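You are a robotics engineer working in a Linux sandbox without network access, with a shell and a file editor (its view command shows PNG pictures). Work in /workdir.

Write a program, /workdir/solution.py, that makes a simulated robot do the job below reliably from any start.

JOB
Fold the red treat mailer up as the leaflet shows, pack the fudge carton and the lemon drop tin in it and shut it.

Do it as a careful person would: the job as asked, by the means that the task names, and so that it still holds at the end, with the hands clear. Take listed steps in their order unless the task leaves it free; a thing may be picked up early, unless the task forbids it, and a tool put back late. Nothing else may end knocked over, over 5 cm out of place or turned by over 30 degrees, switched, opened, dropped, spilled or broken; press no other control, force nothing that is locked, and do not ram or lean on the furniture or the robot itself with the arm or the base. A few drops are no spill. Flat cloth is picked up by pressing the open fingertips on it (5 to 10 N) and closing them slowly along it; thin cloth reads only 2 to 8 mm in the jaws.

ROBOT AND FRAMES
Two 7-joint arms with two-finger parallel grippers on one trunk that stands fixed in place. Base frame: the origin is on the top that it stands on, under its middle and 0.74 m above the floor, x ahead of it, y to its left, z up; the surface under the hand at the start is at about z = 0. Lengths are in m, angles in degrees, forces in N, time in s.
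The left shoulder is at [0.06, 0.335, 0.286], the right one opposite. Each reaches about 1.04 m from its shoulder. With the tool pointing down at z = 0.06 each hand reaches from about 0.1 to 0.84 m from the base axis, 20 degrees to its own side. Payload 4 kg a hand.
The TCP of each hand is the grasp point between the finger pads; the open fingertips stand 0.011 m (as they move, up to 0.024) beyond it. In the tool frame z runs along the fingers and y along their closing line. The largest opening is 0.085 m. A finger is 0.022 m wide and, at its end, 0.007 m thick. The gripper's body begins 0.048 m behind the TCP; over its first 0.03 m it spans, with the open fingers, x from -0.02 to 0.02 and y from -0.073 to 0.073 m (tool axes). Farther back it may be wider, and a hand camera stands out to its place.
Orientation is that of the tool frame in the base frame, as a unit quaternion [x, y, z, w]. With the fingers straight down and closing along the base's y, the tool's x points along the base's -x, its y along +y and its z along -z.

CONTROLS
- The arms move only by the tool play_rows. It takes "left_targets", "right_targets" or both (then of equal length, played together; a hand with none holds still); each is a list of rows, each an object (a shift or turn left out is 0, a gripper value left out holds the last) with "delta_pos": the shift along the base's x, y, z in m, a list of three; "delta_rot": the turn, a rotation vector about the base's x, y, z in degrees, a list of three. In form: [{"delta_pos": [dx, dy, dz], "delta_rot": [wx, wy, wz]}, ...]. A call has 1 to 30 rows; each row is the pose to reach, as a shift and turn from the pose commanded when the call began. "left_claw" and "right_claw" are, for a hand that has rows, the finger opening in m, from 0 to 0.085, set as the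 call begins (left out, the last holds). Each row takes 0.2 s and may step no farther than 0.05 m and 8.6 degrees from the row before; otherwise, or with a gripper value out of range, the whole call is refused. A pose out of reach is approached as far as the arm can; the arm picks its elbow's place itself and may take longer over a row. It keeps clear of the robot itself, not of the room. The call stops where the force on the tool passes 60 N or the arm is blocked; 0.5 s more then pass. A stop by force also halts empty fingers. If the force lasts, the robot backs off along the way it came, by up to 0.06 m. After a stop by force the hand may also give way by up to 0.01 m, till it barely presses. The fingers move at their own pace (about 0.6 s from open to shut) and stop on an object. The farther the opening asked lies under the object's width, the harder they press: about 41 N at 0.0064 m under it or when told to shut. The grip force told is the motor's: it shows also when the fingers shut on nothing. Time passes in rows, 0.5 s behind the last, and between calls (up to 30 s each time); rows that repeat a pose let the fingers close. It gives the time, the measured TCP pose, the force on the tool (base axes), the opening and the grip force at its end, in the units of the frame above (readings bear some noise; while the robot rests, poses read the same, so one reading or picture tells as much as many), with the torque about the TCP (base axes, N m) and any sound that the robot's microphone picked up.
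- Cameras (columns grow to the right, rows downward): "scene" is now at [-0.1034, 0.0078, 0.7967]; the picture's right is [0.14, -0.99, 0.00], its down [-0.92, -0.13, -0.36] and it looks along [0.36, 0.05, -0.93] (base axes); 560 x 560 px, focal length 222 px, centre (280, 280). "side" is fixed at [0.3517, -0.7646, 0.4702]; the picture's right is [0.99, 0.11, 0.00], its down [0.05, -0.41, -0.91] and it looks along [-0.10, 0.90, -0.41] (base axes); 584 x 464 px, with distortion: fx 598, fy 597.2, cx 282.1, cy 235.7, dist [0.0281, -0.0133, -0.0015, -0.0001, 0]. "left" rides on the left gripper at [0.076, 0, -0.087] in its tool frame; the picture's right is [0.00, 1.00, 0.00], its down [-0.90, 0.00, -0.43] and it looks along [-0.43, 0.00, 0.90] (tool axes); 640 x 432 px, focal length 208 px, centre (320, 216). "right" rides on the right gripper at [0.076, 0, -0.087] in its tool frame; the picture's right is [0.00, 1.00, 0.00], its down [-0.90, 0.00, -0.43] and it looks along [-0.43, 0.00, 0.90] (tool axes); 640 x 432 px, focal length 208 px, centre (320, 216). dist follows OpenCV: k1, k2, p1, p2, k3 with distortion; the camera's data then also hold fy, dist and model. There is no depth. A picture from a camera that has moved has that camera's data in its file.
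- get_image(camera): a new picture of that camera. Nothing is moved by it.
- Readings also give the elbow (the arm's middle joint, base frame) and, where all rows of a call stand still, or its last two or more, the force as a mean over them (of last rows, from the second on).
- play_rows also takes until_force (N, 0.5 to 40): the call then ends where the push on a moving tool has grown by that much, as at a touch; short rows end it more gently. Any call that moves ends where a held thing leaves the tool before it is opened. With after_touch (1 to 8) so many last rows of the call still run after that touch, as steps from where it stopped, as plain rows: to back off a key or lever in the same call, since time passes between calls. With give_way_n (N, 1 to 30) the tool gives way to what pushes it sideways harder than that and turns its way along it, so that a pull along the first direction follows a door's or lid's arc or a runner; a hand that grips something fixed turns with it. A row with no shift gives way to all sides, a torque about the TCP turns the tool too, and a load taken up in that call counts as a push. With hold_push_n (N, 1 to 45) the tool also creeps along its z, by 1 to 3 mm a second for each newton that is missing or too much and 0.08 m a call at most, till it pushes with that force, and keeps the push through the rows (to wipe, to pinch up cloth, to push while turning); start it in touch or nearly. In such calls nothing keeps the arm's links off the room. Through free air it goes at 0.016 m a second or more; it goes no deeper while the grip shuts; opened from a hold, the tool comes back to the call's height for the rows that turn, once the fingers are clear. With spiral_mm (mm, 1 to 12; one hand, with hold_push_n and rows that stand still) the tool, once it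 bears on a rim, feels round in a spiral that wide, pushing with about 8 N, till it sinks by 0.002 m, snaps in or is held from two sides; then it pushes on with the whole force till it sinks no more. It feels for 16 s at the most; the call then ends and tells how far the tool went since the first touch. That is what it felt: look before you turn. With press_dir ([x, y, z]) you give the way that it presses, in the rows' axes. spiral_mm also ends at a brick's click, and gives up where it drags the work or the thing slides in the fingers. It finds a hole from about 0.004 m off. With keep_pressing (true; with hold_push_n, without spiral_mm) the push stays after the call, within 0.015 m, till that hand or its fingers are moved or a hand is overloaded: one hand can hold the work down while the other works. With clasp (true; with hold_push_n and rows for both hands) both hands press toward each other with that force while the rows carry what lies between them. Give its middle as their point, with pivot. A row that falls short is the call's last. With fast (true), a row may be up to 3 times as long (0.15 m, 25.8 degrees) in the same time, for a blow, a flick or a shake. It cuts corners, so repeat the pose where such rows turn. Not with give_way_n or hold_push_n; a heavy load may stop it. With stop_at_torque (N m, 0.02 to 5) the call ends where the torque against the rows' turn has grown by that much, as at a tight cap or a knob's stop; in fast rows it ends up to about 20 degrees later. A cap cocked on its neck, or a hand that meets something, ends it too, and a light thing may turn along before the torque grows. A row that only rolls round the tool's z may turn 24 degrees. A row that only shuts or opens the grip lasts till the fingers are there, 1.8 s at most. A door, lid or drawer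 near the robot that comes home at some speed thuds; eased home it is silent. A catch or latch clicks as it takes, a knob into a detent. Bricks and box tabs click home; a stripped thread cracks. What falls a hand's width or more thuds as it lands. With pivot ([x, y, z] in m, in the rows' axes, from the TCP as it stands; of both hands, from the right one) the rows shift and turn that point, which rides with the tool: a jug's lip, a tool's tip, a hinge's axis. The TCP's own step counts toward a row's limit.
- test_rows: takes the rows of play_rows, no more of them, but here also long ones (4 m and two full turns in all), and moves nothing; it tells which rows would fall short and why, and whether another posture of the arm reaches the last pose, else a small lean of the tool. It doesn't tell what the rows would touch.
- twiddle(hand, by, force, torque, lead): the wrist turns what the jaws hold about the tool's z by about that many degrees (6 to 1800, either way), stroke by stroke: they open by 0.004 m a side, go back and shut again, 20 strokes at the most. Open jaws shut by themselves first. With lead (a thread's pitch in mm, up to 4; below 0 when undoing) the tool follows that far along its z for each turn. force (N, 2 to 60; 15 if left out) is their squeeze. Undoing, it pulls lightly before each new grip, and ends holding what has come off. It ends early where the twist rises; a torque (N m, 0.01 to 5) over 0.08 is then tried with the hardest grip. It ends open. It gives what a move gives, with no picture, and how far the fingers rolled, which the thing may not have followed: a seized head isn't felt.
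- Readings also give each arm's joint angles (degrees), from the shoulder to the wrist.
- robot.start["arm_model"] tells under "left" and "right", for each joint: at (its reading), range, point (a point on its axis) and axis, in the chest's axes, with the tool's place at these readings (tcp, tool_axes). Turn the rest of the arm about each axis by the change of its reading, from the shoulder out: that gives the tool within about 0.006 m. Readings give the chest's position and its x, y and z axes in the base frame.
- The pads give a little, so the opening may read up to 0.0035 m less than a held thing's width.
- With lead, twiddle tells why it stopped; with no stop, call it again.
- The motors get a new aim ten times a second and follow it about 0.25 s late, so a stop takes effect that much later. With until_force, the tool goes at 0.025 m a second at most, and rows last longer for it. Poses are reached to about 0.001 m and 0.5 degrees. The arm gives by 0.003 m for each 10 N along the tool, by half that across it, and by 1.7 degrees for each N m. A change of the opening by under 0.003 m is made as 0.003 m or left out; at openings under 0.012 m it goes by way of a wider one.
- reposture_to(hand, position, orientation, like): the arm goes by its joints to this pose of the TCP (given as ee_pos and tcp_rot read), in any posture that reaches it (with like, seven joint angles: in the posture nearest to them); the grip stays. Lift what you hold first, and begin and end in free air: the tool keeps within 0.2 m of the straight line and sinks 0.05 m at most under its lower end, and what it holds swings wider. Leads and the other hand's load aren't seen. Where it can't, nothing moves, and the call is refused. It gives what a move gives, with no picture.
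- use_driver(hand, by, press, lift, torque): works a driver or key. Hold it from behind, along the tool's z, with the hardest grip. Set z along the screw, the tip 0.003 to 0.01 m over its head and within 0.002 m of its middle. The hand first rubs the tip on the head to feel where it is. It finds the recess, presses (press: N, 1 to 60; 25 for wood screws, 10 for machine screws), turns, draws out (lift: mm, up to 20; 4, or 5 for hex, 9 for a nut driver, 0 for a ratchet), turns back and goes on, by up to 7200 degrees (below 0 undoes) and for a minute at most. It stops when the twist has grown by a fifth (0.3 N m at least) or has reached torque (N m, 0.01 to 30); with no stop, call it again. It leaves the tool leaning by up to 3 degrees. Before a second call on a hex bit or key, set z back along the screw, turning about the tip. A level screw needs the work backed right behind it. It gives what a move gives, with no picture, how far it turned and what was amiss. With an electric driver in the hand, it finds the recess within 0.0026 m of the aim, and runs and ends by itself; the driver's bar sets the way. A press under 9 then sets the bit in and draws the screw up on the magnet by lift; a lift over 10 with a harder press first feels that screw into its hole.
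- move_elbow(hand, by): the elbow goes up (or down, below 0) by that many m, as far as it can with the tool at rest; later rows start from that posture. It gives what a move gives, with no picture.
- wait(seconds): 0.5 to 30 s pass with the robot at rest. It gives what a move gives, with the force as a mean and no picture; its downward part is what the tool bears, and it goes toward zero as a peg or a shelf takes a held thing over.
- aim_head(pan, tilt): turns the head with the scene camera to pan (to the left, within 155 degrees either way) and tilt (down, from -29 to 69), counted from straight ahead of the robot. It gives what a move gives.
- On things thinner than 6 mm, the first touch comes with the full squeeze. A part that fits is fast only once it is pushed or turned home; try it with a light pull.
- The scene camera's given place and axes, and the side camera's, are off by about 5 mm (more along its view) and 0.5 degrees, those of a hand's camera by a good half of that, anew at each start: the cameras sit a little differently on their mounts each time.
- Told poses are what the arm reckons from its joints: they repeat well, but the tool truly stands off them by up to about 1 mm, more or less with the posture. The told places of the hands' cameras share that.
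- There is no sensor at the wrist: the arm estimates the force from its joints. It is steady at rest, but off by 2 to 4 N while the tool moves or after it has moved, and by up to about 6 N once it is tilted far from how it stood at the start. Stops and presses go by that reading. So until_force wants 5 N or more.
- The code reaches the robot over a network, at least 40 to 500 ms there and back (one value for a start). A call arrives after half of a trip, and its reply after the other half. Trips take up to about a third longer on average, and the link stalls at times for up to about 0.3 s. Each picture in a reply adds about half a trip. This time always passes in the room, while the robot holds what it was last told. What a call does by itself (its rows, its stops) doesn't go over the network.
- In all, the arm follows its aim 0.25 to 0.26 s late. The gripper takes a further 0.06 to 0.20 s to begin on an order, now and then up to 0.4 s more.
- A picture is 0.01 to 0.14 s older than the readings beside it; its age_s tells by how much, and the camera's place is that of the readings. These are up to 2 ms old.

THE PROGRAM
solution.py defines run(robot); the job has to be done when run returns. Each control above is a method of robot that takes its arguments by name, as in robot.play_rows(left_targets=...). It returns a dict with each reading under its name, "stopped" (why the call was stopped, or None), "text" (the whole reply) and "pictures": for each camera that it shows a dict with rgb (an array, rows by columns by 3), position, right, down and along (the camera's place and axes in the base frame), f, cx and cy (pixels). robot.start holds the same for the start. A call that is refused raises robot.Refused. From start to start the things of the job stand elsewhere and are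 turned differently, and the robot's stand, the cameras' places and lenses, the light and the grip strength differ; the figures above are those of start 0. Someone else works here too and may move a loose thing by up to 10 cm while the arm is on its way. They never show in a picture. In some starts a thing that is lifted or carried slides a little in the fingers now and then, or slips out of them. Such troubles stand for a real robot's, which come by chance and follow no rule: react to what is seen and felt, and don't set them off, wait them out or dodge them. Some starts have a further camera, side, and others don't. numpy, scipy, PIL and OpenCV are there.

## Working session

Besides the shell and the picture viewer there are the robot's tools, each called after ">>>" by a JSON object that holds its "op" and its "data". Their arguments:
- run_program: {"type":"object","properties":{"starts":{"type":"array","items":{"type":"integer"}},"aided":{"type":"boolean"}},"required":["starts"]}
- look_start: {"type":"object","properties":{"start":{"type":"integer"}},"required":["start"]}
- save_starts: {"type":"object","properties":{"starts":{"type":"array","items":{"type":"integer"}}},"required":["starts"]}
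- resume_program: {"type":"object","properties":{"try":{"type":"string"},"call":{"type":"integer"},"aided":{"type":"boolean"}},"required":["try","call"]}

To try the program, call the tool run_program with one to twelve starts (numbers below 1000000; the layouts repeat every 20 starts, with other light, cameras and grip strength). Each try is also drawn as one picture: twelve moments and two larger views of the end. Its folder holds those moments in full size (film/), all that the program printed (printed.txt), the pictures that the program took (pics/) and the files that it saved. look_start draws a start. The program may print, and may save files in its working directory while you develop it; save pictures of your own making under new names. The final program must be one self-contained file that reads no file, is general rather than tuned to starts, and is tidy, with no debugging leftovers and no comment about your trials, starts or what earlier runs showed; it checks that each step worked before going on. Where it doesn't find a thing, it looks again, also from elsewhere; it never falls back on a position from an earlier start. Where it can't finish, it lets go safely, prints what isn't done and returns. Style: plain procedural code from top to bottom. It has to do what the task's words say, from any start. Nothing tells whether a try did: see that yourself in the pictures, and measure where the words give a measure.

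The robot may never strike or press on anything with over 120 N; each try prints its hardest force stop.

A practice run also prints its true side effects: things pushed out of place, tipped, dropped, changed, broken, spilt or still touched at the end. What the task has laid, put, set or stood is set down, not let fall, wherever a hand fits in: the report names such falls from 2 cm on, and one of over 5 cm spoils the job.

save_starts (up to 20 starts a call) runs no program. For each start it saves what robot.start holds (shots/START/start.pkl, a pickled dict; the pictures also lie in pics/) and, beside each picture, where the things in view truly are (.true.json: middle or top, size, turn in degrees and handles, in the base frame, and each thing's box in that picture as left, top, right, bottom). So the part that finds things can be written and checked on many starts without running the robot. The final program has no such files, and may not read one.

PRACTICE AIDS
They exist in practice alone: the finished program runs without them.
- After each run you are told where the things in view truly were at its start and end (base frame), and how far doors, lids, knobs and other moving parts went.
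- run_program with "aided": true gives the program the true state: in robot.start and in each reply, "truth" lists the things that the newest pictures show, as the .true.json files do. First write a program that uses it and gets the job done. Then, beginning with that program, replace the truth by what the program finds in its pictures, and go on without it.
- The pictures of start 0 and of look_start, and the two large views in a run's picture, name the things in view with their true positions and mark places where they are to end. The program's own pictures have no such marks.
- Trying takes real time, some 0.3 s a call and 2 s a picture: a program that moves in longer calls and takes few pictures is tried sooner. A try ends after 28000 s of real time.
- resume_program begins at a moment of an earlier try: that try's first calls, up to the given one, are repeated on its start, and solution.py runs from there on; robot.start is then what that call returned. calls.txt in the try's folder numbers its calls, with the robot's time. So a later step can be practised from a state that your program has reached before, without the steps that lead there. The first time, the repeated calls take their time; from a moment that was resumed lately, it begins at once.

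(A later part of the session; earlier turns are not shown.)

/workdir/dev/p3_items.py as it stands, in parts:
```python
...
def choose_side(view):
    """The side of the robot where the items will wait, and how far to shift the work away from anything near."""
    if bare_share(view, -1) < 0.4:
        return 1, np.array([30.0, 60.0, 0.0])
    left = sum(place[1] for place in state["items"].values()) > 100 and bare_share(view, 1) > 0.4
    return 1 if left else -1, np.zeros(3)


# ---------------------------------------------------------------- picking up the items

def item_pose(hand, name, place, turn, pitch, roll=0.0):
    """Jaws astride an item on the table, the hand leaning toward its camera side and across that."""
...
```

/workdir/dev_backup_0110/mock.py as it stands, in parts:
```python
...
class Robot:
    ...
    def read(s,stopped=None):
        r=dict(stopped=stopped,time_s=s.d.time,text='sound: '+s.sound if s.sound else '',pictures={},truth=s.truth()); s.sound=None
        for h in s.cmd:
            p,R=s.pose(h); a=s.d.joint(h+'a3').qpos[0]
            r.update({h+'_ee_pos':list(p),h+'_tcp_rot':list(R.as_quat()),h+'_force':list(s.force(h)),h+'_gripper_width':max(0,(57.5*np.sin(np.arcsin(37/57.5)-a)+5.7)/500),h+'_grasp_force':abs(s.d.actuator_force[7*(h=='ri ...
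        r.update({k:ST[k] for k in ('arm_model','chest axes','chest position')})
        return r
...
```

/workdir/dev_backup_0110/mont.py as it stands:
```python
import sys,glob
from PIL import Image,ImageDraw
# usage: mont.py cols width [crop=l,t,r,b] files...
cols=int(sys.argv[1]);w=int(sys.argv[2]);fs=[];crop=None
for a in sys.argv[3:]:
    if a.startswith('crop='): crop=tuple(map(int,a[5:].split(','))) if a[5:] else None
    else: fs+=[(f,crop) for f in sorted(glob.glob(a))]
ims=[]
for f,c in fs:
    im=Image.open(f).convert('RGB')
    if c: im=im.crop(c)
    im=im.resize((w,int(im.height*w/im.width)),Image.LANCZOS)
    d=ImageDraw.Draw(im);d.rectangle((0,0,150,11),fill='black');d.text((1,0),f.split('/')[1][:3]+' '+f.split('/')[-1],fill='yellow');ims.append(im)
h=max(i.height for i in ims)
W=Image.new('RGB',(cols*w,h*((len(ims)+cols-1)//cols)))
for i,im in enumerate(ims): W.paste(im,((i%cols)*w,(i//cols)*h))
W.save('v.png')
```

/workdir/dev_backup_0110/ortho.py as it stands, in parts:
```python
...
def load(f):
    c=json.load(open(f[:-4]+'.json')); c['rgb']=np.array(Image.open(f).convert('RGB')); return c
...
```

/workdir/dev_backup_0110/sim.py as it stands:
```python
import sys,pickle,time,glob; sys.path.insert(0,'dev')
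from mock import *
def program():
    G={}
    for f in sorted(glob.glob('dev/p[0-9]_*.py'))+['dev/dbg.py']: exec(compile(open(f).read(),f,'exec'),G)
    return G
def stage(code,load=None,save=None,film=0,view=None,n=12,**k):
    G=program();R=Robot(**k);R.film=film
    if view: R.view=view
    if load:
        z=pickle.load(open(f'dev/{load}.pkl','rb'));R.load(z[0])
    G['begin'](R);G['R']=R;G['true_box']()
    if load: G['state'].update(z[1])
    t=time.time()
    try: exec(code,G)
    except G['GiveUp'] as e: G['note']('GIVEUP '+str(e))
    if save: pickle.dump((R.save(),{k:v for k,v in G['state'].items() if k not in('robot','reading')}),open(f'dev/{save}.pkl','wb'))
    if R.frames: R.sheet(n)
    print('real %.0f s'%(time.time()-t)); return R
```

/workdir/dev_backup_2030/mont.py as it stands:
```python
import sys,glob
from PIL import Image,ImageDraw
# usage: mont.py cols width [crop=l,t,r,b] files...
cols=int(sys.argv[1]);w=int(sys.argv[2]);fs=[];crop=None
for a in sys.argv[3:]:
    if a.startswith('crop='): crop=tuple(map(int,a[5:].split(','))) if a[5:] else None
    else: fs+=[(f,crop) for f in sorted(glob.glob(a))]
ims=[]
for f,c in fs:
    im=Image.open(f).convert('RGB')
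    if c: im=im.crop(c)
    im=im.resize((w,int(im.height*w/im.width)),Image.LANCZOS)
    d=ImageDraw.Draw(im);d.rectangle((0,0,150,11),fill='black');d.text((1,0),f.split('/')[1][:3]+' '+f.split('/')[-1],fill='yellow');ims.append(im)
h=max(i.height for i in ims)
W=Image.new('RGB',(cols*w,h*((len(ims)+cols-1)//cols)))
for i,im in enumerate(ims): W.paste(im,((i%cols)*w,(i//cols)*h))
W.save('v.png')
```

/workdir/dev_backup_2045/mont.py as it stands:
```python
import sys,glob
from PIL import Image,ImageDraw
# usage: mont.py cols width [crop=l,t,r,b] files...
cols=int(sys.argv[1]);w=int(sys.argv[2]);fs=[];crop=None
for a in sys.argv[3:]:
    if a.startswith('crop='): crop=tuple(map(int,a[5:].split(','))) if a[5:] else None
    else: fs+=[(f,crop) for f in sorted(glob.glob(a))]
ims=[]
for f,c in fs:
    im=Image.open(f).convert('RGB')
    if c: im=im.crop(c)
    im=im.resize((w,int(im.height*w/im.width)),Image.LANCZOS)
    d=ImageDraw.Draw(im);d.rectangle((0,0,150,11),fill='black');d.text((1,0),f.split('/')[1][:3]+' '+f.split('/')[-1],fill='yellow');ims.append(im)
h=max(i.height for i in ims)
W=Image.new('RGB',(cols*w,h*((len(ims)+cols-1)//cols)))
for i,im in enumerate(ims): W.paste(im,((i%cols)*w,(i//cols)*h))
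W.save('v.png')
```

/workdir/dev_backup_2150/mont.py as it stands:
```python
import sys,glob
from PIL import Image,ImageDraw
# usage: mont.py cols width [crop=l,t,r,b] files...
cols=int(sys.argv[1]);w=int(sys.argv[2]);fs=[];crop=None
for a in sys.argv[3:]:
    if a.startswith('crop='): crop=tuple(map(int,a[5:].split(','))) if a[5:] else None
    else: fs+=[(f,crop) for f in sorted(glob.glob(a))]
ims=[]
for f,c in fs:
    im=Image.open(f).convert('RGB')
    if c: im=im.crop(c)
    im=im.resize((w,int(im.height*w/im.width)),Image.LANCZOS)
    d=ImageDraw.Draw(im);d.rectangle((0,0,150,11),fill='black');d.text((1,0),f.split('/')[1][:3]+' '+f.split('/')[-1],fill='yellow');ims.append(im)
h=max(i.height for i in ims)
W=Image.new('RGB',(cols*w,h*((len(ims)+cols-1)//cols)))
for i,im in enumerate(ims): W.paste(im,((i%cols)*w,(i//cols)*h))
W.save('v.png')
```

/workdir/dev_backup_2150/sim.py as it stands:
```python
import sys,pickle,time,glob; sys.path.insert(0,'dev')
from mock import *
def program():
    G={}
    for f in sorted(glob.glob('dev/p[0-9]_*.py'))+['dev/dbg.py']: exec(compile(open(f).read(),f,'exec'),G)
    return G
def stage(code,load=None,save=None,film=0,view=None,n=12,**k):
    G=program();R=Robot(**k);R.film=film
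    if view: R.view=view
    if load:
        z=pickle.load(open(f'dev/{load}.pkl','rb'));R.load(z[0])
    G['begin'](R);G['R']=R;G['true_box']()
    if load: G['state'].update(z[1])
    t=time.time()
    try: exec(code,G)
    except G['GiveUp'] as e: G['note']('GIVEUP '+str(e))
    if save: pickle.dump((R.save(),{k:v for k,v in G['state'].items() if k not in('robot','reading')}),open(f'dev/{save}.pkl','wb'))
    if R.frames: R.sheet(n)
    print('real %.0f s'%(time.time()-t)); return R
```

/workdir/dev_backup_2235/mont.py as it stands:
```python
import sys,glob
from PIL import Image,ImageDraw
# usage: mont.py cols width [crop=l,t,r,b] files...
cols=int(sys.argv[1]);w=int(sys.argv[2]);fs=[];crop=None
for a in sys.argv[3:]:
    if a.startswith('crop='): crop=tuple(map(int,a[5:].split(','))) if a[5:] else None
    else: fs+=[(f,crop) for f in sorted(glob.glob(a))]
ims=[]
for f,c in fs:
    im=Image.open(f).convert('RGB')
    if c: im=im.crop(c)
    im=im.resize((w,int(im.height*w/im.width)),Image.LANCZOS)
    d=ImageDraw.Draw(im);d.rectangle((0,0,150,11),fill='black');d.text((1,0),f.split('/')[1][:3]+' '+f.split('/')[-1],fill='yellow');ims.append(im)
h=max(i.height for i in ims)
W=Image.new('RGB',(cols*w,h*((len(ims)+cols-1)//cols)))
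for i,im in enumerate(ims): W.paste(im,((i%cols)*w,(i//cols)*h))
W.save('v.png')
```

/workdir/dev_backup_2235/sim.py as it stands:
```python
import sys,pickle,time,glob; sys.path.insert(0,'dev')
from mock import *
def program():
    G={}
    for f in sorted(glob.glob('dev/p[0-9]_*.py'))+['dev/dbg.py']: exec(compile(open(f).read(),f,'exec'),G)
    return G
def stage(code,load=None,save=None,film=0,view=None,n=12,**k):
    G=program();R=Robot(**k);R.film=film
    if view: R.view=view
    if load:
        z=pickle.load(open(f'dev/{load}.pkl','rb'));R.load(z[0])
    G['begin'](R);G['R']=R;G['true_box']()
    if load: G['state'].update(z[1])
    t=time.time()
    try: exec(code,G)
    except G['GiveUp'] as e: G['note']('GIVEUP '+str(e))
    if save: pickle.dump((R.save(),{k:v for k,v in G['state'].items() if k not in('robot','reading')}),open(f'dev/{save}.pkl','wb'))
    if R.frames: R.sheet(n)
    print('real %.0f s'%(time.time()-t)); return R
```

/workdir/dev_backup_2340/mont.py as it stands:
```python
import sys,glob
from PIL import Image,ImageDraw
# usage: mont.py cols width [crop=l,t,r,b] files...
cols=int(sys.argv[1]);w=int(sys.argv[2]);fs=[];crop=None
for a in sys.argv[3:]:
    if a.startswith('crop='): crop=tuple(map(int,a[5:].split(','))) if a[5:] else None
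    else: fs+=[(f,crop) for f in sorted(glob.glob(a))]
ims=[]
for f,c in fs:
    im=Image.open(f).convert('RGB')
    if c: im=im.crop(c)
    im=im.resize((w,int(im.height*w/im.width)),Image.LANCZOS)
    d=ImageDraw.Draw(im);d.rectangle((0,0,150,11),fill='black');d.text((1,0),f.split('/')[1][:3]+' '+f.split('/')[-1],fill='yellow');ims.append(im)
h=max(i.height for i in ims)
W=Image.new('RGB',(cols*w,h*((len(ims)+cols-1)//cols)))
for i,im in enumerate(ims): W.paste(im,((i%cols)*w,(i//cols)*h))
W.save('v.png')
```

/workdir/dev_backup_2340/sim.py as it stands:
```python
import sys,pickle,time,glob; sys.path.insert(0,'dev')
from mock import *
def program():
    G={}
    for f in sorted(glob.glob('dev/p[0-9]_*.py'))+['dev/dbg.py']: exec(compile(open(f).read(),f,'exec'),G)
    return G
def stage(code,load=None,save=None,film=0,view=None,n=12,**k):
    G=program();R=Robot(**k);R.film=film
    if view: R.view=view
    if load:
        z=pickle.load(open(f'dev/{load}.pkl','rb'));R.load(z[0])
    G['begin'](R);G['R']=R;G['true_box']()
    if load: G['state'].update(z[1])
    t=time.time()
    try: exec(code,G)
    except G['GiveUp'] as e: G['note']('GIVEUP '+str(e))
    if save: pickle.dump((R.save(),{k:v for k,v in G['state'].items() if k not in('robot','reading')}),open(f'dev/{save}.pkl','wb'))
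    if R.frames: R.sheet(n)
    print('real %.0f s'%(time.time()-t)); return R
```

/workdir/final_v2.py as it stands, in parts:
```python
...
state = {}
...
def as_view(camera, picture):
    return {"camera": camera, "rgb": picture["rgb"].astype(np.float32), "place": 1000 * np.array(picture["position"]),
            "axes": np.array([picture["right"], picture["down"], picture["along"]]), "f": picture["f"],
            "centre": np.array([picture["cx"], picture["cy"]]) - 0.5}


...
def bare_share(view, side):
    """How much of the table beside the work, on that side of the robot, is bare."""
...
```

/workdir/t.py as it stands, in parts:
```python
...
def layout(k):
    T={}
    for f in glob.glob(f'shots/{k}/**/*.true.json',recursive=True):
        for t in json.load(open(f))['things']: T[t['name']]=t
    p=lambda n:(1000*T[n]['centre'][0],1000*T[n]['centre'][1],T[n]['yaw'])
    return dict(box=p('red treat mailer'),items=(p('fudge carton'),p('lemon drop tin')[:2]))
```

View /workdir/v.png

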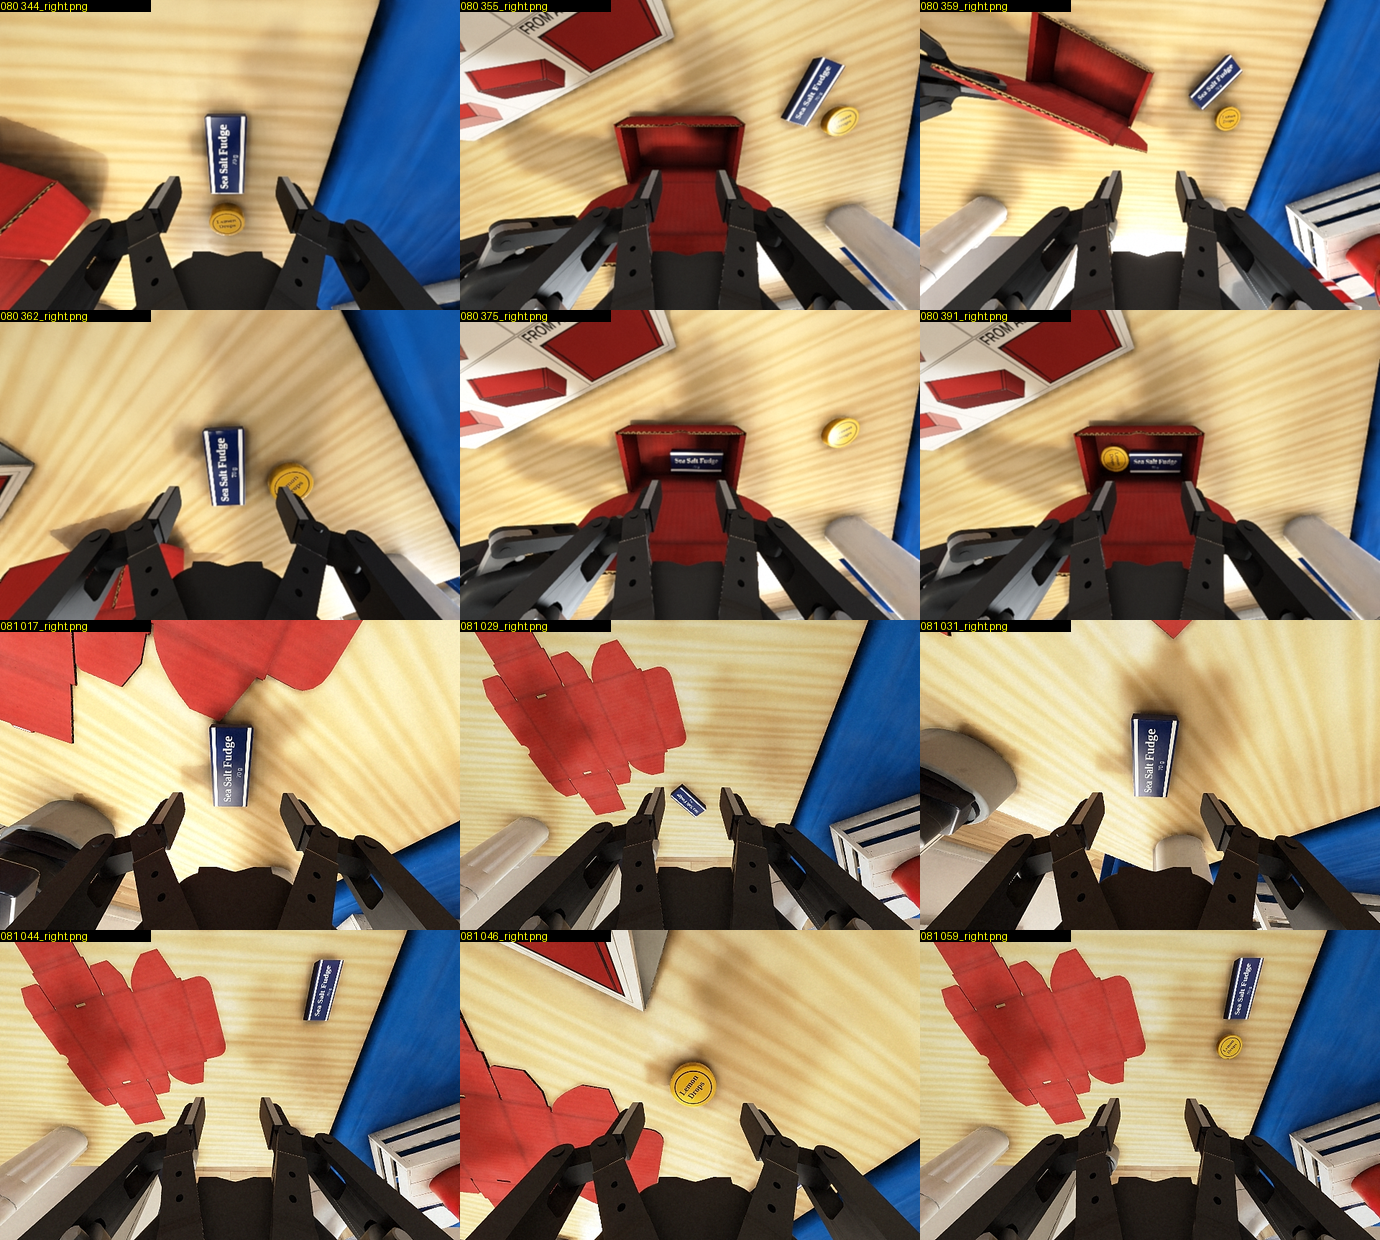

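```bash
cd /workdir && python3 - <<'E'
import glob,re,os
for d in sorted(glob.glob('runs/08[01]_start*')):
    calls=[l.split() for l in open(d+'/calls.txt')]
    t=[0]+[float(c[1]) for c in calls]
    s=''.join({'play_rows':'.','get_image':'I','reposture_to':'R','aim_head':'H'}.get(c[3],'?') for c in calls)
    out=[]
    for m in re.finditer(r'(?<=\.I)\.{6,10}(?=III)',s):
        if m.start()<70 and s[m.end():m.end()+3]=='III' and 'R' not in s[5:m.start()] or s[m.end():m.end()+5]=='IIII.' and m.start()>250:
            out.append(' '.join('%.1f'%(t[i+1]-t[i]) for i in range(m.start()+3,m.end()-(2 if m.start()>250 else 1))))
    print(d[-3:],' | '.join(out))
E
ls runs/080_start201/pics/*.png | sed 's/.*\///' | head -24 | tr '\n' ' '
```

```text
200 2.5 1.7 1.3 | 3.0 1.7 1.7 | 5.6 1.8 1.3 | 1.8 6.1 1.5 1.3
201 1.0 1.1 | 4.0 1.6 1.2 | 5.6 1.6 1.2 | 5.8 1.4 1.2
203 3.3 1.9 1.5 | 2.8 1.8 1.4 | 5.6 1.7 1.4 | 6.3 1.5 1.4 4.2
204 4.0 1.4 1.2 | 2.9 1.6 1.1 | 5.6 1.4 1.2 | 6.0 1.4 1.2
205 2.7 1.7 1.8 | 2.1 1.7 1.2 | 5.7 1.7 1.2 | 6.1 1.4 1.2 4.1
206 2.7 1.8 1.2 | 2.2 1.6 1.3 | 5.7 1.6 1.3 | 6.1 1.5 1.2 4.1
208 3.7 1.9 1.5 | 3.9 2.0 1.5 | 2.6 1.5 | 4.7 1.5 1.5 4.1 | 6.2 1.7 1.5 4.2
209 4.3 1.7 1.2 | 1.7 1.8 1.7 | 5.7 1.6 1.3 | 6.1 1.4 1.2
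210 4.0 1.8 1.3 | 3.7 1.7 1.3 | 5.7 1.7 1.3 | 6.1 1.6 1.3 4.1
213 1.7 1.7 1.4 | 6.7 1.5 1.7 1.3 | 6.1 1.6 1.3 4.1
202 3.4 1.6 1.5 | 3.2 1.8 1.5 | 5.6 1.8 1.4 | 6.2 1.6 1.4
207 4.0 1.9 1.5 | 3.2 1.8 1.4 | 5.8 1.7 1.4 | 6.2 1.6 1.3
211 3.3 1.8 1.3 | 2.2 1.7 1.3 | 5.8 1.6 1.4 | 6.1 1.5 1.4
212 2.9 1.8 1.4 | 2.5 1.9 1.3 | 5.8 1.8 1.3 | 2.0 6.2 1.6 1.4
214 2.7 1.8 1.2 | 6.6 1.7 1.8 1.2 | 5.9 1.5 1.3 4.1
215 3.1 1.4 | 3.4 1.8 1.5 | 3.8 1.8 2.1 | 5.8 1.6 1.4 | 6.3 1.7 1.4 4.2
216 2.1 1.9 1.3 | 4.9 1.8 1.4 | 6.0 1.5 1.3
217 3.7 1.9 1.5 | 2.4 1.9 2.0 | 5.7 1.8 1.4 | 2.1 6.2 1.6 1.5
218 3.9 1.8 1.2 | 2.9 1.7 1.3 | 5.5 1.6 1.3 | 6.1 1.5 1.2
219 2.0 1.6 1.2 | 2.9 1.7 1.2 | 5.6 1.6 1.2 | 6.0 1.4 1.2
000_left.png 000_right.png 000_scene.png 000_side.png 005_left.png 006_right.png 009_scene.png 010_left.png 011_right.png 013_scene.png 014_left.png 015_right.png 017_right.png 026_scene.png 027_left.png 028_right.png 030_right.png 041_scene.png 042_left.png 043_right.png 044_scene.png 045_left.png 046_right.png 048_scene.png 
```

```bash
cd /workdir && python3 dev/mont.py 3 460 runs/080_start201/pics/015_right.png runs/080_start201/pics/017_right.png runs/080_start201/pics/028_right.png runs/080_start201/pics/030_right.png runs/080_start201/pics/043_right.png runs/080_start201/pics/041_scene.png; sed -n 13,35p runs/080_start201/calls.txt | tr '\n' ';'
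```

```text
13 27.1 s get_image;14 31.3 s play_rows;15 31.4 s get_image;16 32.4 s play_rows;17 33.8 s play_rows;18 36.0 s play_rows;19 37.0 s play_rows;20 38.1 s play_rows;21 42.5 s play_rows;22 42.6 s get_image;23 42.7 s get_image;24 42.9 s get_image;25 46.9 s play_rows;26 47.0 s get_image;27 48.0 s play_rows;28 49.7 s play_rows;29 51.6 s play_rows;30 55.6 s play_rows;31 57.2 s play_rows;32 58.4 s play_rows;33 61.4 s play_rows;34 61.5 s get_image;35 61.6 s get_image;
```

View /workdir/v.png

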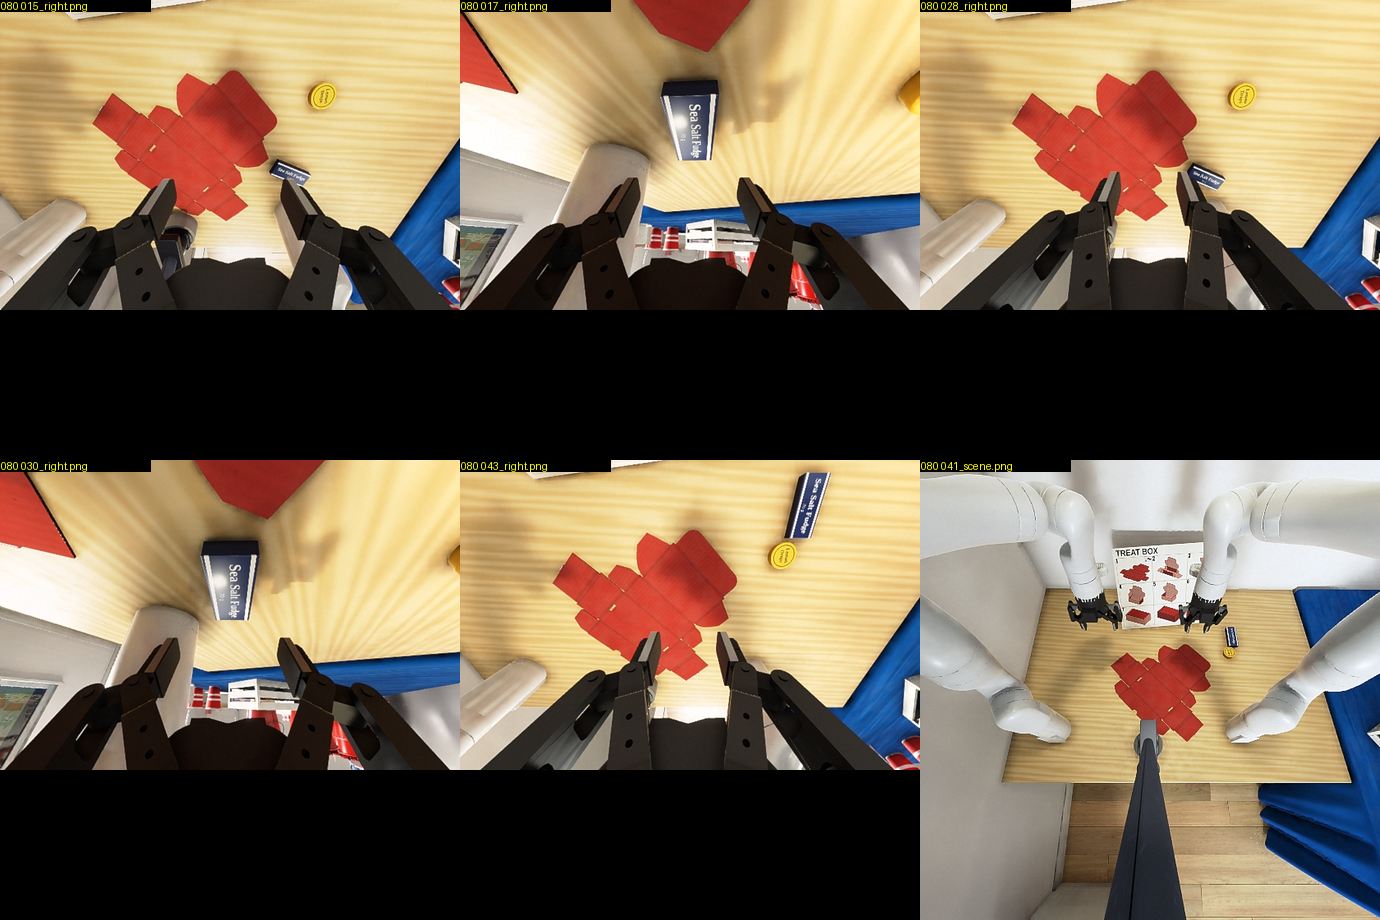

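```bash
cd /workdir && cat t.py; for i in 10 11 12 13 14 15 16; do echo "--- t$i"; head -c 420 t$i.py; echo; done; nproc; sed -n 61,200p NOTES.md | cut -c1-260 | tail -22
```

```text
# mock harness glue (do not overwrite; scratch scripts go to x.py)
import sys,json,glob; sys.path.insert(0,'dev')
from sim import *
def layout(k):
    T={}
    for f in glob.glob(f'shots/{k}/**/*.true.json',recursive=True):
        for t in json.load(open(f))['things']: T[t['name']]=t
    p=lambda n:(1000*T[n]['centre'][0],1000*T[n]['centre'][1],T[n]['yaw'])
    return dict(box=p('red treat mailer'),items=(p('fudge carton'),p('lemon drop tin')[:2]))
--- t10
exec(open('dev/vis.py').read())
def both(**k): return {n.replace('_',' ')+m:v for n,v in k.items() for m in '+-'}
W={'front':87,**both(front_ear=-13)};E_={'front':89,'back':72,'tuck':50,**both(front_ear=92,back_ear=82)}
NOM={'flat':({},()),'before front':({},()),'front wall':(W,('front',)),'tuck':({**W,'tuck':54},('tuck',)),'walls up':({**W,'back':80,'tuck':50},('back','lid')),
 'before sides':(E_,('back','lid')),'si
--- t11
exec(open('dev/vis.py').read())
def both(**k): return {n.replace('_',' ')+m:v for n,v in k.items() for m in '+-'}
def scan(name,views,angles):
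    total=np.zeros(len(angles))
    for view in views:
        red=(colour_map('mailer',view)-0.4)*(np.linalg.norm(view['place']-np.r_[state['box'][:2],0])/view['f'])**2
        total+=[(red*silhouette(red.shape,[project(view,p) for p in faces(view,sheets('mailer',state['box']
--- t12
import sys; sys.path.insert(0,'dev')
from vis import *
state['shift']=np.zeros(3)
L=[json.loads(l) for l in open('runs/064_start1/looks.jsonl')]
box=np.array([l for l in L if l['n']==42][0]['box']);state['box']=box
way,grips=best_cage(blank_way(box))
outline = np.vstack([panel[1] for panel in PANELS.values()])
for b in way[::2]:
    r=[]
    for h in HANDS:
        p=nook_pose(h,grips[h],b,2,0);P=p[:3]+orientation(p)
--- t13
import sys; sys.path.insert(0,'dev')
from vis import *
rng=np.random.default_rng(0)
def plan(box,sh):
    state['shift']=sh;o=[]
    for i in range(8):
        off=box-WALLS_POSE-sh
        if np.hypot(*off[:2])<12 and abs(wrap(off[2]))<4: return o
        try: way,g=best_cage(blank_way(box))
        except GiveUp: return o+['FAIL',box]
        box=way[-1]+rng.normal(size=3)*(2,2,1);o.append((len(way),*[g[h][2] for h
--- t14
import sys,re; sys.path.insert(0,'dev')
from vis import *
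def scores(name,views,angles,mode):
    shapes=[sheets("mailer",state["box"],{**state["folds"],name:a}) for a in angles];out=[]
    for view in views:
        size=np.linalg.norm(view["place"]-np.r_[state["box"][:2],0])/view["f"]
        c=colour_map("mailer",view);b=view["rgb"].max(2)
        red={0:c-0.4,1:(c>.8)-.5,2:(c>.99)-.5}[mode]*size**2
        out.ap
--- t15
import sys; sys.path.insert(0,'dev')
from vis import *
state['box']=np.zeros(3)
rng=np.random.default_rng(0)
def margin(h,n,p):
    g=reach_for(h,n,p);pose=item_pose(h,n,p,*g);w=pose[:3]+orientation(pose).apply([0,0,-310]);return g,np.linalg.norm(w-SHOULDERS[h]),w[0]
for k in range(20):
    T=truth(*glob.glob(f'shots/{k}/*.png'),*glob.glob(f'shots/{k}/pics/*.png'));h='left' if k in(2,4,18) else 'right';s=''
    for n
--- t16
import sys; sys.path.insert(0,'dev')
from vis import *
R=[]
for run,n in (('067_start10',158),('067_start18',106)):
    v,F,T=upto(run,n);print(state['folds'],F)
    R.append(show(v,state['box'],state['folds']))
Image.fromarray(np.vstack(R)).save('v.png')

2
```

```bash
cd /workdir && python3 - <<'E'
import json,glob
for k in range(20):
    T={}
    for f in glob.glob('shots/%d/**/*.true.json'%k,recursive=True):
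        d=json.load(open(f)); d=d if isinstance(d,list) else d.get('things',d)
        for t in d: T[t['name']]=t
    g=lambda n: '(%4.0f %4.0f %4.0f)'%(1000*T[n]['centre'][0],1000*T[n]['centre'][1],T[n]['yaw']) if n in T else '-'
    print(k,g('red treat mailer'),g('fudge carton'),g('lemon drop tin'),g('mailer leaflet'),[n for n in T if 'mailer' not in n and n not in('fudge carton','lemon drop tin')])
E
```

```text
0 ( 297  115  -28) ( 249 -233 -180) ( 233  -81   96) ( 681  200  -91) []
1 ( 201  -24 -136) ( 197 -305 -114) ( 383 -338 -173) ( 623  -82  -84) []
2 ( 272 -136   63) (  98  208   16) ( 201  141 -149) - []
3 ( 322  154   83) ( 222  -66  -23) ( 216 -198  118) ( 658  115  -82) []
4 ( 285 -172   70) ( 381  161   78) ( 249   97  -16) - []
5 ( 249  139  -96) ( 251 -114 -162) ( 362 -204   10) ( 699  212  -91) []
6 ( 320  131  101) ( 194 -201 -158) ( 412 -160  172) ( 637  252  -74) []
7 ( 375  115   40) ( 456  -75   88) ( 208 -129 -114) ( 669  186  -95) []
8 ( 256  175 -113) ( 435 -175   79) ( 137 -165  -24) ( 674   91  -93) []
9 ( 198  223  -93) ( 365 -120  -76) ( 425 -264   50) ( 677  150  -96) []
10 ( 386  141  106) ( 384 -130  -89) ( 132 -115 -180) ( 638  146  -84) []
11 ( 297  151 -168) ( 238 -227 -161) ( 352 -206  160) ( 670  -10  -85) []
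12 ( 291  125  -27) ( 349  -66  177) ( 251 -192 -142) ( 663  154  -94) []
13 ( 360  -87  -29) ( 440 -376  -93) ( 256 -338  -63) - []
14 ( 362 -130  122) ( 378 -386  -95) ( 223 -417   44) ( 639 -118  -92) []
15 ( 331  129 -166) ( 215 -122   36) ( 554 -109  -11) ( 699  175  -90) []
16 ( 238 -101 -118) ( 434 -335  150) ( 207 -329   12) ( 627  -93  -93) []
17 ( 271   98  -82) ( 256 -170  -50) ( 398 -135   88) ( 692  151  -88) []
18 ( 546   45  155) ( 248 -135 -148) ( 225  217   30) ( 480 -330  180) []
19 ( 181  139  -87) ( 377 -255  -32) ( 500   14  -55) ( 684  238  -93) []
```

```bash
cd /workdir && cat dev/vis.py | head -30 | cut -c1-220; cat dev/sim.py | cut -c1-200 | head -30; cat > x.py <<'E'
import sys,glob,json; sys.path.insert(0,'.')
import numpy as np
from PIL import Image
import final_v2 as S
from t import layout
for d in sorted(glob.glob('runs/08[01]_start*'),key=lambda d:d[-3:]):
    k=int(d[-3:])%20
    f=sorted(glob.glob(d+'/pics/*_scene.png'))[1]
    p=json.load(open(f[:-3]+'json')); p['rgb']=np.array(Image.open(f).convert('RGB'))
    S.state.update(mounts={'scene':np.zeros(6)},box=np.array(layout(k)['box']))
    v=S.as_view('scene',p)
    print(k,'%.2f %.2f'%(S.bare_share(v,-1),S.bare_share(v,1)),end=' | ')
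E
python3 x.py
```

```text
import sys,glob,json,time,os; sys.path.insert(0,'dev')
import numpy as np,cv2
from ortho import load
from PIL import Image
G={}
for f in sorted(glob.glob('dev/p[0-9]_*.py')): exec(compile(open(f).read(),f,'exec'),G)
globals().update(G)
def reset(): state['mounts']={c:np.zeros(6) for c in('scene','left','right')}
def V(f):
    v=as_view(f[:-4].split('_')[-1],load(f));v['file']=f;return v
def truth(*fs):
    T={}
    for f in fs:
        g=f[:-4]+'.true.json'
        if os.path.exists(g):
            for t in json.load(open(g))['things']: T[t['name']]=t
    return T
def tp(T,n):
    t=T[{'mailer':'red treat mailer','carton':'fudge carton','tin':'lemon drop tin'}[n]];return np.array([1000*t['centre'][0],1000*t['centre'][1],t['yaw']])
def draw(v,thing,pose,folds,zoom=2):
    im=cv2.resize(v['rgb'].astype(np.uint8),None,fx=zoom,fy=zoom,interpolation=cv2.INTER_CUBIC)
    sh=sheets(thing,pose,folds);O=[project(v,p) for p in faces(v,sh)];P=np.vstack(O)
    for o in O: cv2.polylines(im,[np.round(16*((o+.5)*zoom-.5)).astype(np.int32)],True,(0,255,255),1,16,4)
    f,n,a,_=edges(thing,v,sh,2.5)
    for p,m in zip(P[f],(P[f]*n).sum(1)-a): cv2.circle(im,tuple(np.round((p+.5)*zoom).astype(int)),2,(0,255,0) if abs(m)<1.2 else (255,0,255),-1)
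    return im
np.set_printoptions(precision=1,suppress=True,linewidth=200)
reset()
NAMES={'fw':'front','bw':'back','lid':'lid','tf':'tuck'}
for a,m in(('r','+'),('l','-')): NAMES.update({a+'fe':'front ear'+m,a+'be':'back ear'+m,a+'lw':'wing'+m,a+'ow':'outer'+m,a+'wt':'top'+m,a+'iw':'inner'+m})
import sys,pickle,time,glob; sys.path.insert(0,'dev')
from mock import *
def program():
    G={}
    for f in sorted(glob.glob('dev/p[0-9]_*.py'))+['dev/dbg.py']: exec(compile(open(f).read(),f,'exec'),G)
    return G
def stage(code,load=None,save=None,film=0,view=None,n=12,**k):
    G=program();R=Robot(**k);R.film=film
    if view: R.view=view
    if load:
        z=pickle.load(open(f'dev/{load}.pkl','rb'));R.load(z[0])
    G['begin'](R);G['R']=R;G['true_box']()
    if load: G['state'].update(z[1])
    t=time.time()
    try: exec(code,G)
    except G['GiveUp'] as e: G['note']('GIVEUP '+str(e))
    if save: pickle.dump((R.save(),{k:v for k,v in G['state'].items() if k not in('robot','reading')}),open(f'dev/{save}.pkl','wb'))
    if R.frames: R.sheet(n)
    print('real %.0f s'%(time.time()-t)); return R
0 1.00 0.71 | 1 0.88 1.00 | 2 0.99 1.00 | 3 1.00 0.87 | 4 0.97 1.00 | 5 1.00 0.96 | 6 1.00 0.95 | 7 1.00 0.98 | 8 1.00 0.96 | 9 0.90 0.94 | 10 1.00 0.86 | 11 0.95 0.99 | 12 1.00 0.80 | 13 0.97 1.00 | 14 0.85 1.00 | 15 1.00 1.00 | 16 0.75 0.99 | 17 1.00 0.99 | 18 0.10 1.00 | 19 0.88 0.99 | 
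```

```bash
cd /workdir && cp -r dev dev_backup_0420 && python3 - <<'E'
p='dev/p3_items.py'; s=open(p).read()
old=s[s.index('    if bare_share(view, -1) < 0.4:'):s.index('\n\n# ---------------------------------------------------------------- picking up')]
new='''    for side in (1, -1):
        if bare_share(view, -side) < 0.4:
            return side, np.array([30.0, 60.0 * side, 0.0])
    return 1 if sum(place[1] for place in state["items"].values()) > 100 else -1, np.zeros(3)
'''
open(p,'w').write(s.replace(old,new))
E
grep -n 'def choose_side' -A8 dev/p3_items.py; ./mk.sh && cat >> solution.py <<'E'

def choose_side(view): return -1, np.array([30.0, -60.0, 0.0])
E
cat rs.py nn.py | cut -c1-200
```

```text
112:def choose_side(view):
113-    """The side of the robot where the items will wait, and how far to shift the work away from anything near."""
114-    for side in (1, -1):
115-        if bare_share(view, -side) < 0.4:
116-            return side, np.array([30.0, 60.0 * side, 0.0])
117-    return 1 if sum(place[1] for place in state["items"].values()) > 100 else -1, np.zeros(3)
118-
119-
120-# ---------------------------------------------------------------- picking up the items
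#!/usr/bin/env python3
# rs.py run call -> python line that restores box/folds/items/mounts as of the last look before that call
import json,sys,numpy as np
L=[json.loads(l) for l in open('runs/%s/looks.jsonl'%sys.argv[1])];n=int(sys.argv[2])
l=([l for l in L if l['n']>n] or L[-1:])[0] if len(sys.argv)>3 else [l for l in L if l['n']<=n][-1]
r=lambda v:np.round(v,2).tolist()
print("recall(%r, box=np.array(%r), folds=%r, items={%s})"%({c:r(m) for c,m in l['mounts'].items()},r(l['box']),{k:r(v) for k,v in l['folds'].items()},", ".join("%r: np.array(%r)"%(k,r(v)) for k,v in 
#!/usr/bin/env python3
# nn.py run [regex of lines] [regex of folds to keep] [tail n]
import sys,re,glob
for d in sorted(glob.glob('runs/'+sys.argv[1]+('*' if '_' not in sys.argv[1] else ''))):
    pat=sys.argv[2] if len(sys.argv)>2 else '.'; keep=sys.argv[3] if len(sys.argv)>3 else 'fw|bw|lid|tf'
    L=[l.rstrip() for l in open(d+'/notes.txt') if re.search(pat,l)]
    if len(sys.argv)>4: L=L[-int(sys.argv[4]):]
    print('==',d[5:])
    for l in L:
        l=re.sub(r' (\w+)=-?\d+',lambda m:m.group(0) if re.fullmatch(keep,m.group(1)) else '',l)
        l=re.sub(r'\s+',' ',l).replace('[ ','[').replace(' ]',']').replace(' tilt 0','').replace('-0. ','0 ').replace('. ',' ').replace('.]',']').replace('stopped in row','row')
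        print(l[:230].strip())
```

>>> {"op": "run_program", "data": {"starts": [314,303], "aided": true}}

```text
start 314: the program ran to its end; ended at 223 s after 125 calls; force stops 0; side effects: none; picture: runs/082_start314/film.png
truly, at the start (base frame, m): red treat mailer middle [0.362, -0.13, 0.002], turned 122.0 degrees; fudge carton middle [0.378, -0.386, 0.009], turned -95.0 degrees; red treat mailer inside top [0.359, -0.132, 0.003], turned 122.0 degrees; lemon drop tin middle [0.223, -0.417, 0.009], turned 44.0 degrees; mailer leaflet middle [0.639, -0.118, 0.133], turned -92.0 degrees; red treat mailer front wall middle [0.43, -0.087, 0.002], turned to 0.0 degrees (shut 90.0, open 0.0); red treat mailer left front ear middle [0.489, -0.183, 0.002], turned to -0.0 degrees (shut 90.0, open 0.0); red treat mailer right front ear middle [0.369, 0.007, 0.002], turned to -0.0 degrees (shut 90.0, open 0.0); red treat mailer left outer wall middle [0.428, -0.234, 0.002], turned to -0.0 degrees (shut 90.0, open 0.0); red treat mailer left wall top middle [0.445, -0.261, 0.002], turned to -0.0 degrees (shut 90.0, open 0.0); red treat mailer left inner wall middle [0.462, -0.288, 0.002], turned to -0.0 degrees (shut 90.0, open 0.0); red treat mailer right outer wall middle [0.297, -0.027, 0.002], turned to -0.0 degrees (shut 90.0, open 0.0); red treat mailer back wall middle [0.294, -0.173, 0.002], turned to -0.0 degrees (shut 90.0, open 0.0); red treat mailer left back ear middle [0.355, -0.267, 0.002], turned to 0.0 degrees (shut 90.0, open 0.0); red treat mailer right wall top middle [0.279, 0.001, 0.002], turned to -0.0 degrees (shut 90.0, open 0.0); red treat mailer left lid wing middle [0.282, -0.303, 0.002], turned to 0.0 degrees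 (shut 90.0, open 0.0)
truly, at the end (base frame, m): red treat mailer middle [0.317, -0.17, 0.002], turned 1.0 degrees; fudge carton middle [0.378, -0.386, 0.009], turned -95.0 degrees; red treat mailer inside top [0.317, -0.166, 0.003], turned 1.0 degrees; lemon drop tin middle [0.279, -0.401, 0.009], turned 53.0 degrees; red treat mailer tuck flap middle [0.316, -0.11, 0.181], turned to 30.8 degrees (shut 90.0, open 0.0); red treat mailer right lid wing middle [0.419, -0.103, 0.109], turned to 0.2 degrees (shut 90.0, open 0.0); red treat mailer lid middle [0.316, -0.105, 0.109], turned to 1.1 degrees (shut 90.0, open 0.0); red treat mailer right front ear middle [0.43, -0.226, 0.029], turned to -12.7 degrees (shut 90.0, open 0.0); red treat mailer front wall middle [0.318, -0.223, 0.03], turned to 87.0 degrees (shut 90.0, open 0.0); red treat mailer left lid wing middle [0.213, -0.107, 0.109], turned to 0.1 degrees (shut 90.0, open 0.0); red treat mailer right back ear middle [0.429, -0.112, 0.029], turned to -0.5 degrees (shut 90.0, open 0.0); red treat mailer back wall middle [0.316, -0.114, 0.03], turned to 82.6 degrees (shut 90.0, open 0.0); red treat mailer right outer wall middle [0.44, -0.168, 0.002], turned to 0.0 degrees (shut 90.0, open 0.0); red treat mailer right wall top middle [0.472, -0.167, 0.002], turned to -0.7 degrees (shut 90.0, open 0.0); red treat mailer left front ear middle [0.206, -0.229, 0.029], turned to -12.7 degrees (shut 90.0, open 0.0); red treat mailer right inner wall middle [0.503, -0.167, 0.002], turned to 0.7 degrees (shut 90.0, open 0.0)
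truly, parts that move: red treat mailer front wall turns from 90 (shut) to 0 (open) degrees: 0 at the start, 0 to 146.2 on the way, 87 at the end; red treat mailer left front ear turns from 90 (shut) to 0 (open) degrees: -0 at the start, -27.5 to -0 on the way, -12.7 at the end; red treat mailer right front ear turns from 90 (shut) to 0 (open) degrees: -0 at the start, -27.5 to -0 on the way, -12.7 at the end; red treat mailer left outer wall turns from 90 (shut) to 0 (open) degrees: -0 at the start, -0 to -0 on the way, 0 at the end; red treat mailer left wall top turns from 90 (shut) to 0 (open) degrees: -0 at the start, -0 to 0.1 on the way, 0.1 at the end; red treat mailer left inner wall turns from 90 (shut) to 0 (open) degrees: -0 at the start, -0 to 0.1 on the way, 0.1 at the end; red treat mailer right outer wall turns from 90 (shut) to 0 (open) degrees: -0 at the start, -0 to 0.2 on the way, 0 at the end; red treat mailer back wall turns from 90 (shut) to 0 (open) degrees: -0 at the start, -0 to 140.9 on the way, 82.6 at the end
Stopped because the left hand does not get to its place. Not done: folding the mailer up, packing the carton and the tin, shutting the lid.

start 303: the program ran to its end; ended at 223 s after 136 calls; force stops 0; side effects: none; picture: runs/082_start303/film.png
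truly, at the start (base frame, m): red treat mailer middle [0.322, 0.154, 0.002], turned 83.0 degrees; fudge carton middle [0.222, -0.066, 0.009], turned -23.0 degrees; red treat mailer inside top [0.318, 0.154, 0.003], turned 83.0 degrees; lemon drop tin middle [0.216, -0.198, 0.009], turned 118.0 degrees; red treat mailer right front ear middle [0.415, 0.255, 0.002], turned to -0.0 degrees (shut 90.0, open 0.0); red treat mailer front wall middle [0.402, 0.144, 0.002], turned to 0.0 degrees (shut 90.0, open 0.0); red treat mailer right outer wall middle [0.337, 0.275, 0.002], turned to -0.0 degrees (shut 90.0, open 0.0); red treat mailer right wall top middle [0.342, 0.307, 0.002], turned to -0.0 degrees (shut 90.0, open 0.0); mailer leaflet middle [0.658, 0.115, 0.133], turned -82.0 degrees; red treat mailer left front ear middle [0.387, 0.032, 0.002], turned to -0.0 degrees (shut 90.0, open 0.0); red treat mailer right inner wall middle [0.345, 0.338, 0.002], turned to -0.0 degrees (shut 90.0, open 0.0); red treat mailer left inner wall middle [0.299, -0.031, 0.002], turned to -0.0 degrees (shut 90.0, open 0.0); red treat mailer right back ear middle [0.258, 0.275, 0.002], turned to 0.0 degrees (shut 90.0, open 0.0); red treat mailer back wall middle [0.242, 0.164, 0.002], turned to -0.0 degrees (shut 90.0, open 0.0); red treat mailer left wall top middle [0.303, 0.0, 0.002], turned to -0.0 degrees (shut 90.0, open 0.0); red treat mailer left outer wall middle [0.307, 0.032, 0.002], turned to -0.0 degrees (shut 90.0, open 0.0)
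truly, at the end (base frame, m): red treat mailer middle [0.312, -0.167, 0.002], turned 1.0 degrees; fudge carton middle [0.437, -0.362, 0.009], turned 0.0 degrees; red treat mailer inside top [0.312, -0.163, 0.003], turned 1.0 degrees; lemon drop tin middle [0.333, -0.362, 0.009], turned 72.0 degrees; red treat mailer tuck flap middle [0.311, -0.105, 0.181], turned to 32.8 degrees (shut 90.0, open 0.0); red treat mailer right lid wing middle [0.414, -0.099, 0.109], turned to 0.3 degrees (shut 90.0, open 0.0); red treat mailer lid middle [0.311, -0.1, 0.109], turned to 1.0 degrees (shut 90.0, open 0.0); red treat mailer front wall middle [0.312, -0.22, 0.03], turned to 87.0 degrees (shut 90.0, open 0.0); red treat mailer right front ear middle [0.424, -0.223, 0.029], turned to -12.7 degrees (shut 90.0, open 0.0); red treat mailer left lid wing middle [0.208, -0.102, 0.109], turned to 0.1 degrees (shut 90.0, open 0.0); red treat mailer back wall middle [0.311, -0.111, 0.03], turned to 81.7 degrees (shut 90.0, open 0.0); red treat mailer right back ear middle [0.423, -0.109, 0.029], turned to -0.7 degrees (shut 90.0, open 0.0); red treat mailer right outer wall middle [0.434, -0.165, 0.002], turned to 0.0 degrees (shut 90.0, open 0.0); red treat mailer right wall top middle [0.466, -0.164, 0.002], turned to -0.7 degrees (shut 90.0, open 0.0); red treat mailer left front ear middle [0.201, -0.226, 0.029], turned to -12.7 degrees (shut 90.0, open 0.0); red treat mailer right inner wall middle [0.498, -0.164, 0.002], turned to 0.7 degrees (shut 90.0, open 0.0)
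truly, parts that move: red treat mailer right front ear turns from 90 (shut) to 0 (open) degrees: -0 at the start, -27.7 to 0.2 on the way, -12.7 at the end; red treat mailer front wall turns from 90 (shut) to 0 (open) degrees: 0 at the start, 0 to 146.3 on the way, 87 at the end; red treat mailer right outer wall turns from 90 (shut) to 0 (open) degrees: -0 at the start, -0 to 0.4 on the way, 0 at the end; red treat mailer right wall top turns from 90 (shut) to 0 (open) degrees: -0 at the start, -0.7 to 0.1 on the way, -0.7 at the end; red treat mailer left front ear turns from 90 (shut) to 0 (open) degrees: -0 at the start, -27.7 to 0.4 on the way, -12.7 at the end; red treat mailer right inner wall turns from 90 (shut) to 0 (open) degrees: -0 at the start, -0 to 0.8 on the way, 0.7 at the end; red treat mailer left inner wall turns from 90 (shut) to 0 (open) degrees: -0 at the start, -0 to -0 on the way, 0 at the end; red treat mailer right back ear turns from 90 (shut) to 0 (open) degrees: 0 at the start, -7.1 to 0.3 on the way, -0.7 at the end
Stopped because it found no way there; nothing moved. Not done: folding the mailer up, packing the carton and the tin, shutting the lid.
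```

```bash
cd /workdir && python3 nn.py 082 '.' 'bw' 7; grep -n "found no way" -r runs/082_start303/*.txt | cut -c1-200 | head -3; tail -12 runs/082_start303/calls.txt | tr '\n' ';'; echo; tail -14 runs/082_start314/calls.txt | tr '\n' ';'
```

```text
== 082_start303
183 #117 FOLD bw~35 | off -2.8 -1.5 0.0 bw=35
183 #120 LOC [86 67 24] moved [-3.2 0.3 -0.2] bw~36 | off 0.4 -1.9 0.2 bw=35
201 #124 swung L d[0.1 0.1 2.2] z46.0 F[-1 7 6] R d[1.5 0.7 18.6] z15.6 F[-8 -1 37]
203 #126 FOLD bw~85 | off 1.4 -4.8 1.2 bw=82
> #127 row 3 (right hand): the held thing left the tool; the commanded pose
218 #131 GIVEUP it found no way there; nothing moved | off 1.4 -4.8 1.2 bw=82
> #133 SHORT left 70
== 082_start314
202 #114 FOLD bw~85 | off -0.8 0.2 0.3 bw=83
> #115 row 3 (right hand): the held thing left the tool; the commanded pose
> #118 SHORT left 7
> #119 SHORT left 7
> #120 SHORT left 7
218 #121 GIVEUP the left hand does not get to its place | off -0.8 0.2 0.3 bw=83
> #123 SHORT left 68
runs/082_start303/notes.txt:42: 218 #131 GIVEUP it found no way there; nothing moved | off 1.4 -4.8 1.2 tilt 0 bw=82 fw=87 lfe=-13 rfe=-13 tf=33
runs/082_start303/printed.txt:1:Stopped because it found no way there; nothing moved. Not done: folding the mailer up, packing the carton and the tin, shutting the lid.
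124 201.3 s play_rows;125 203.4 s play_rows;126 203.4 s get_image;127 204.7 s play_rows;128 205.9 s play_rows;129 212.5 s reposture_to;130 217.7 s play_rows;131 217.9 s get_image;132 219.3 s play_rows;133 220.1 s play_rows;134 221.5 s play_rows;135 223.3 s play_rows;
112 199.7 s play_rows;113 201.9 s play_rows;114 202.0 s get_image;115 203.2 s play_rows;116 204.6 s play_rows;117 211.1 s reposture_to;118 216.0 s play_rows;119 216.8 s play_rows;120 217.6 s play_rows;121 217.7 s get_image;122 219.2 s play_rows;123 220.0 s play_rows;124 221.4 s play_rows;125 223.2 s play_rows;
```

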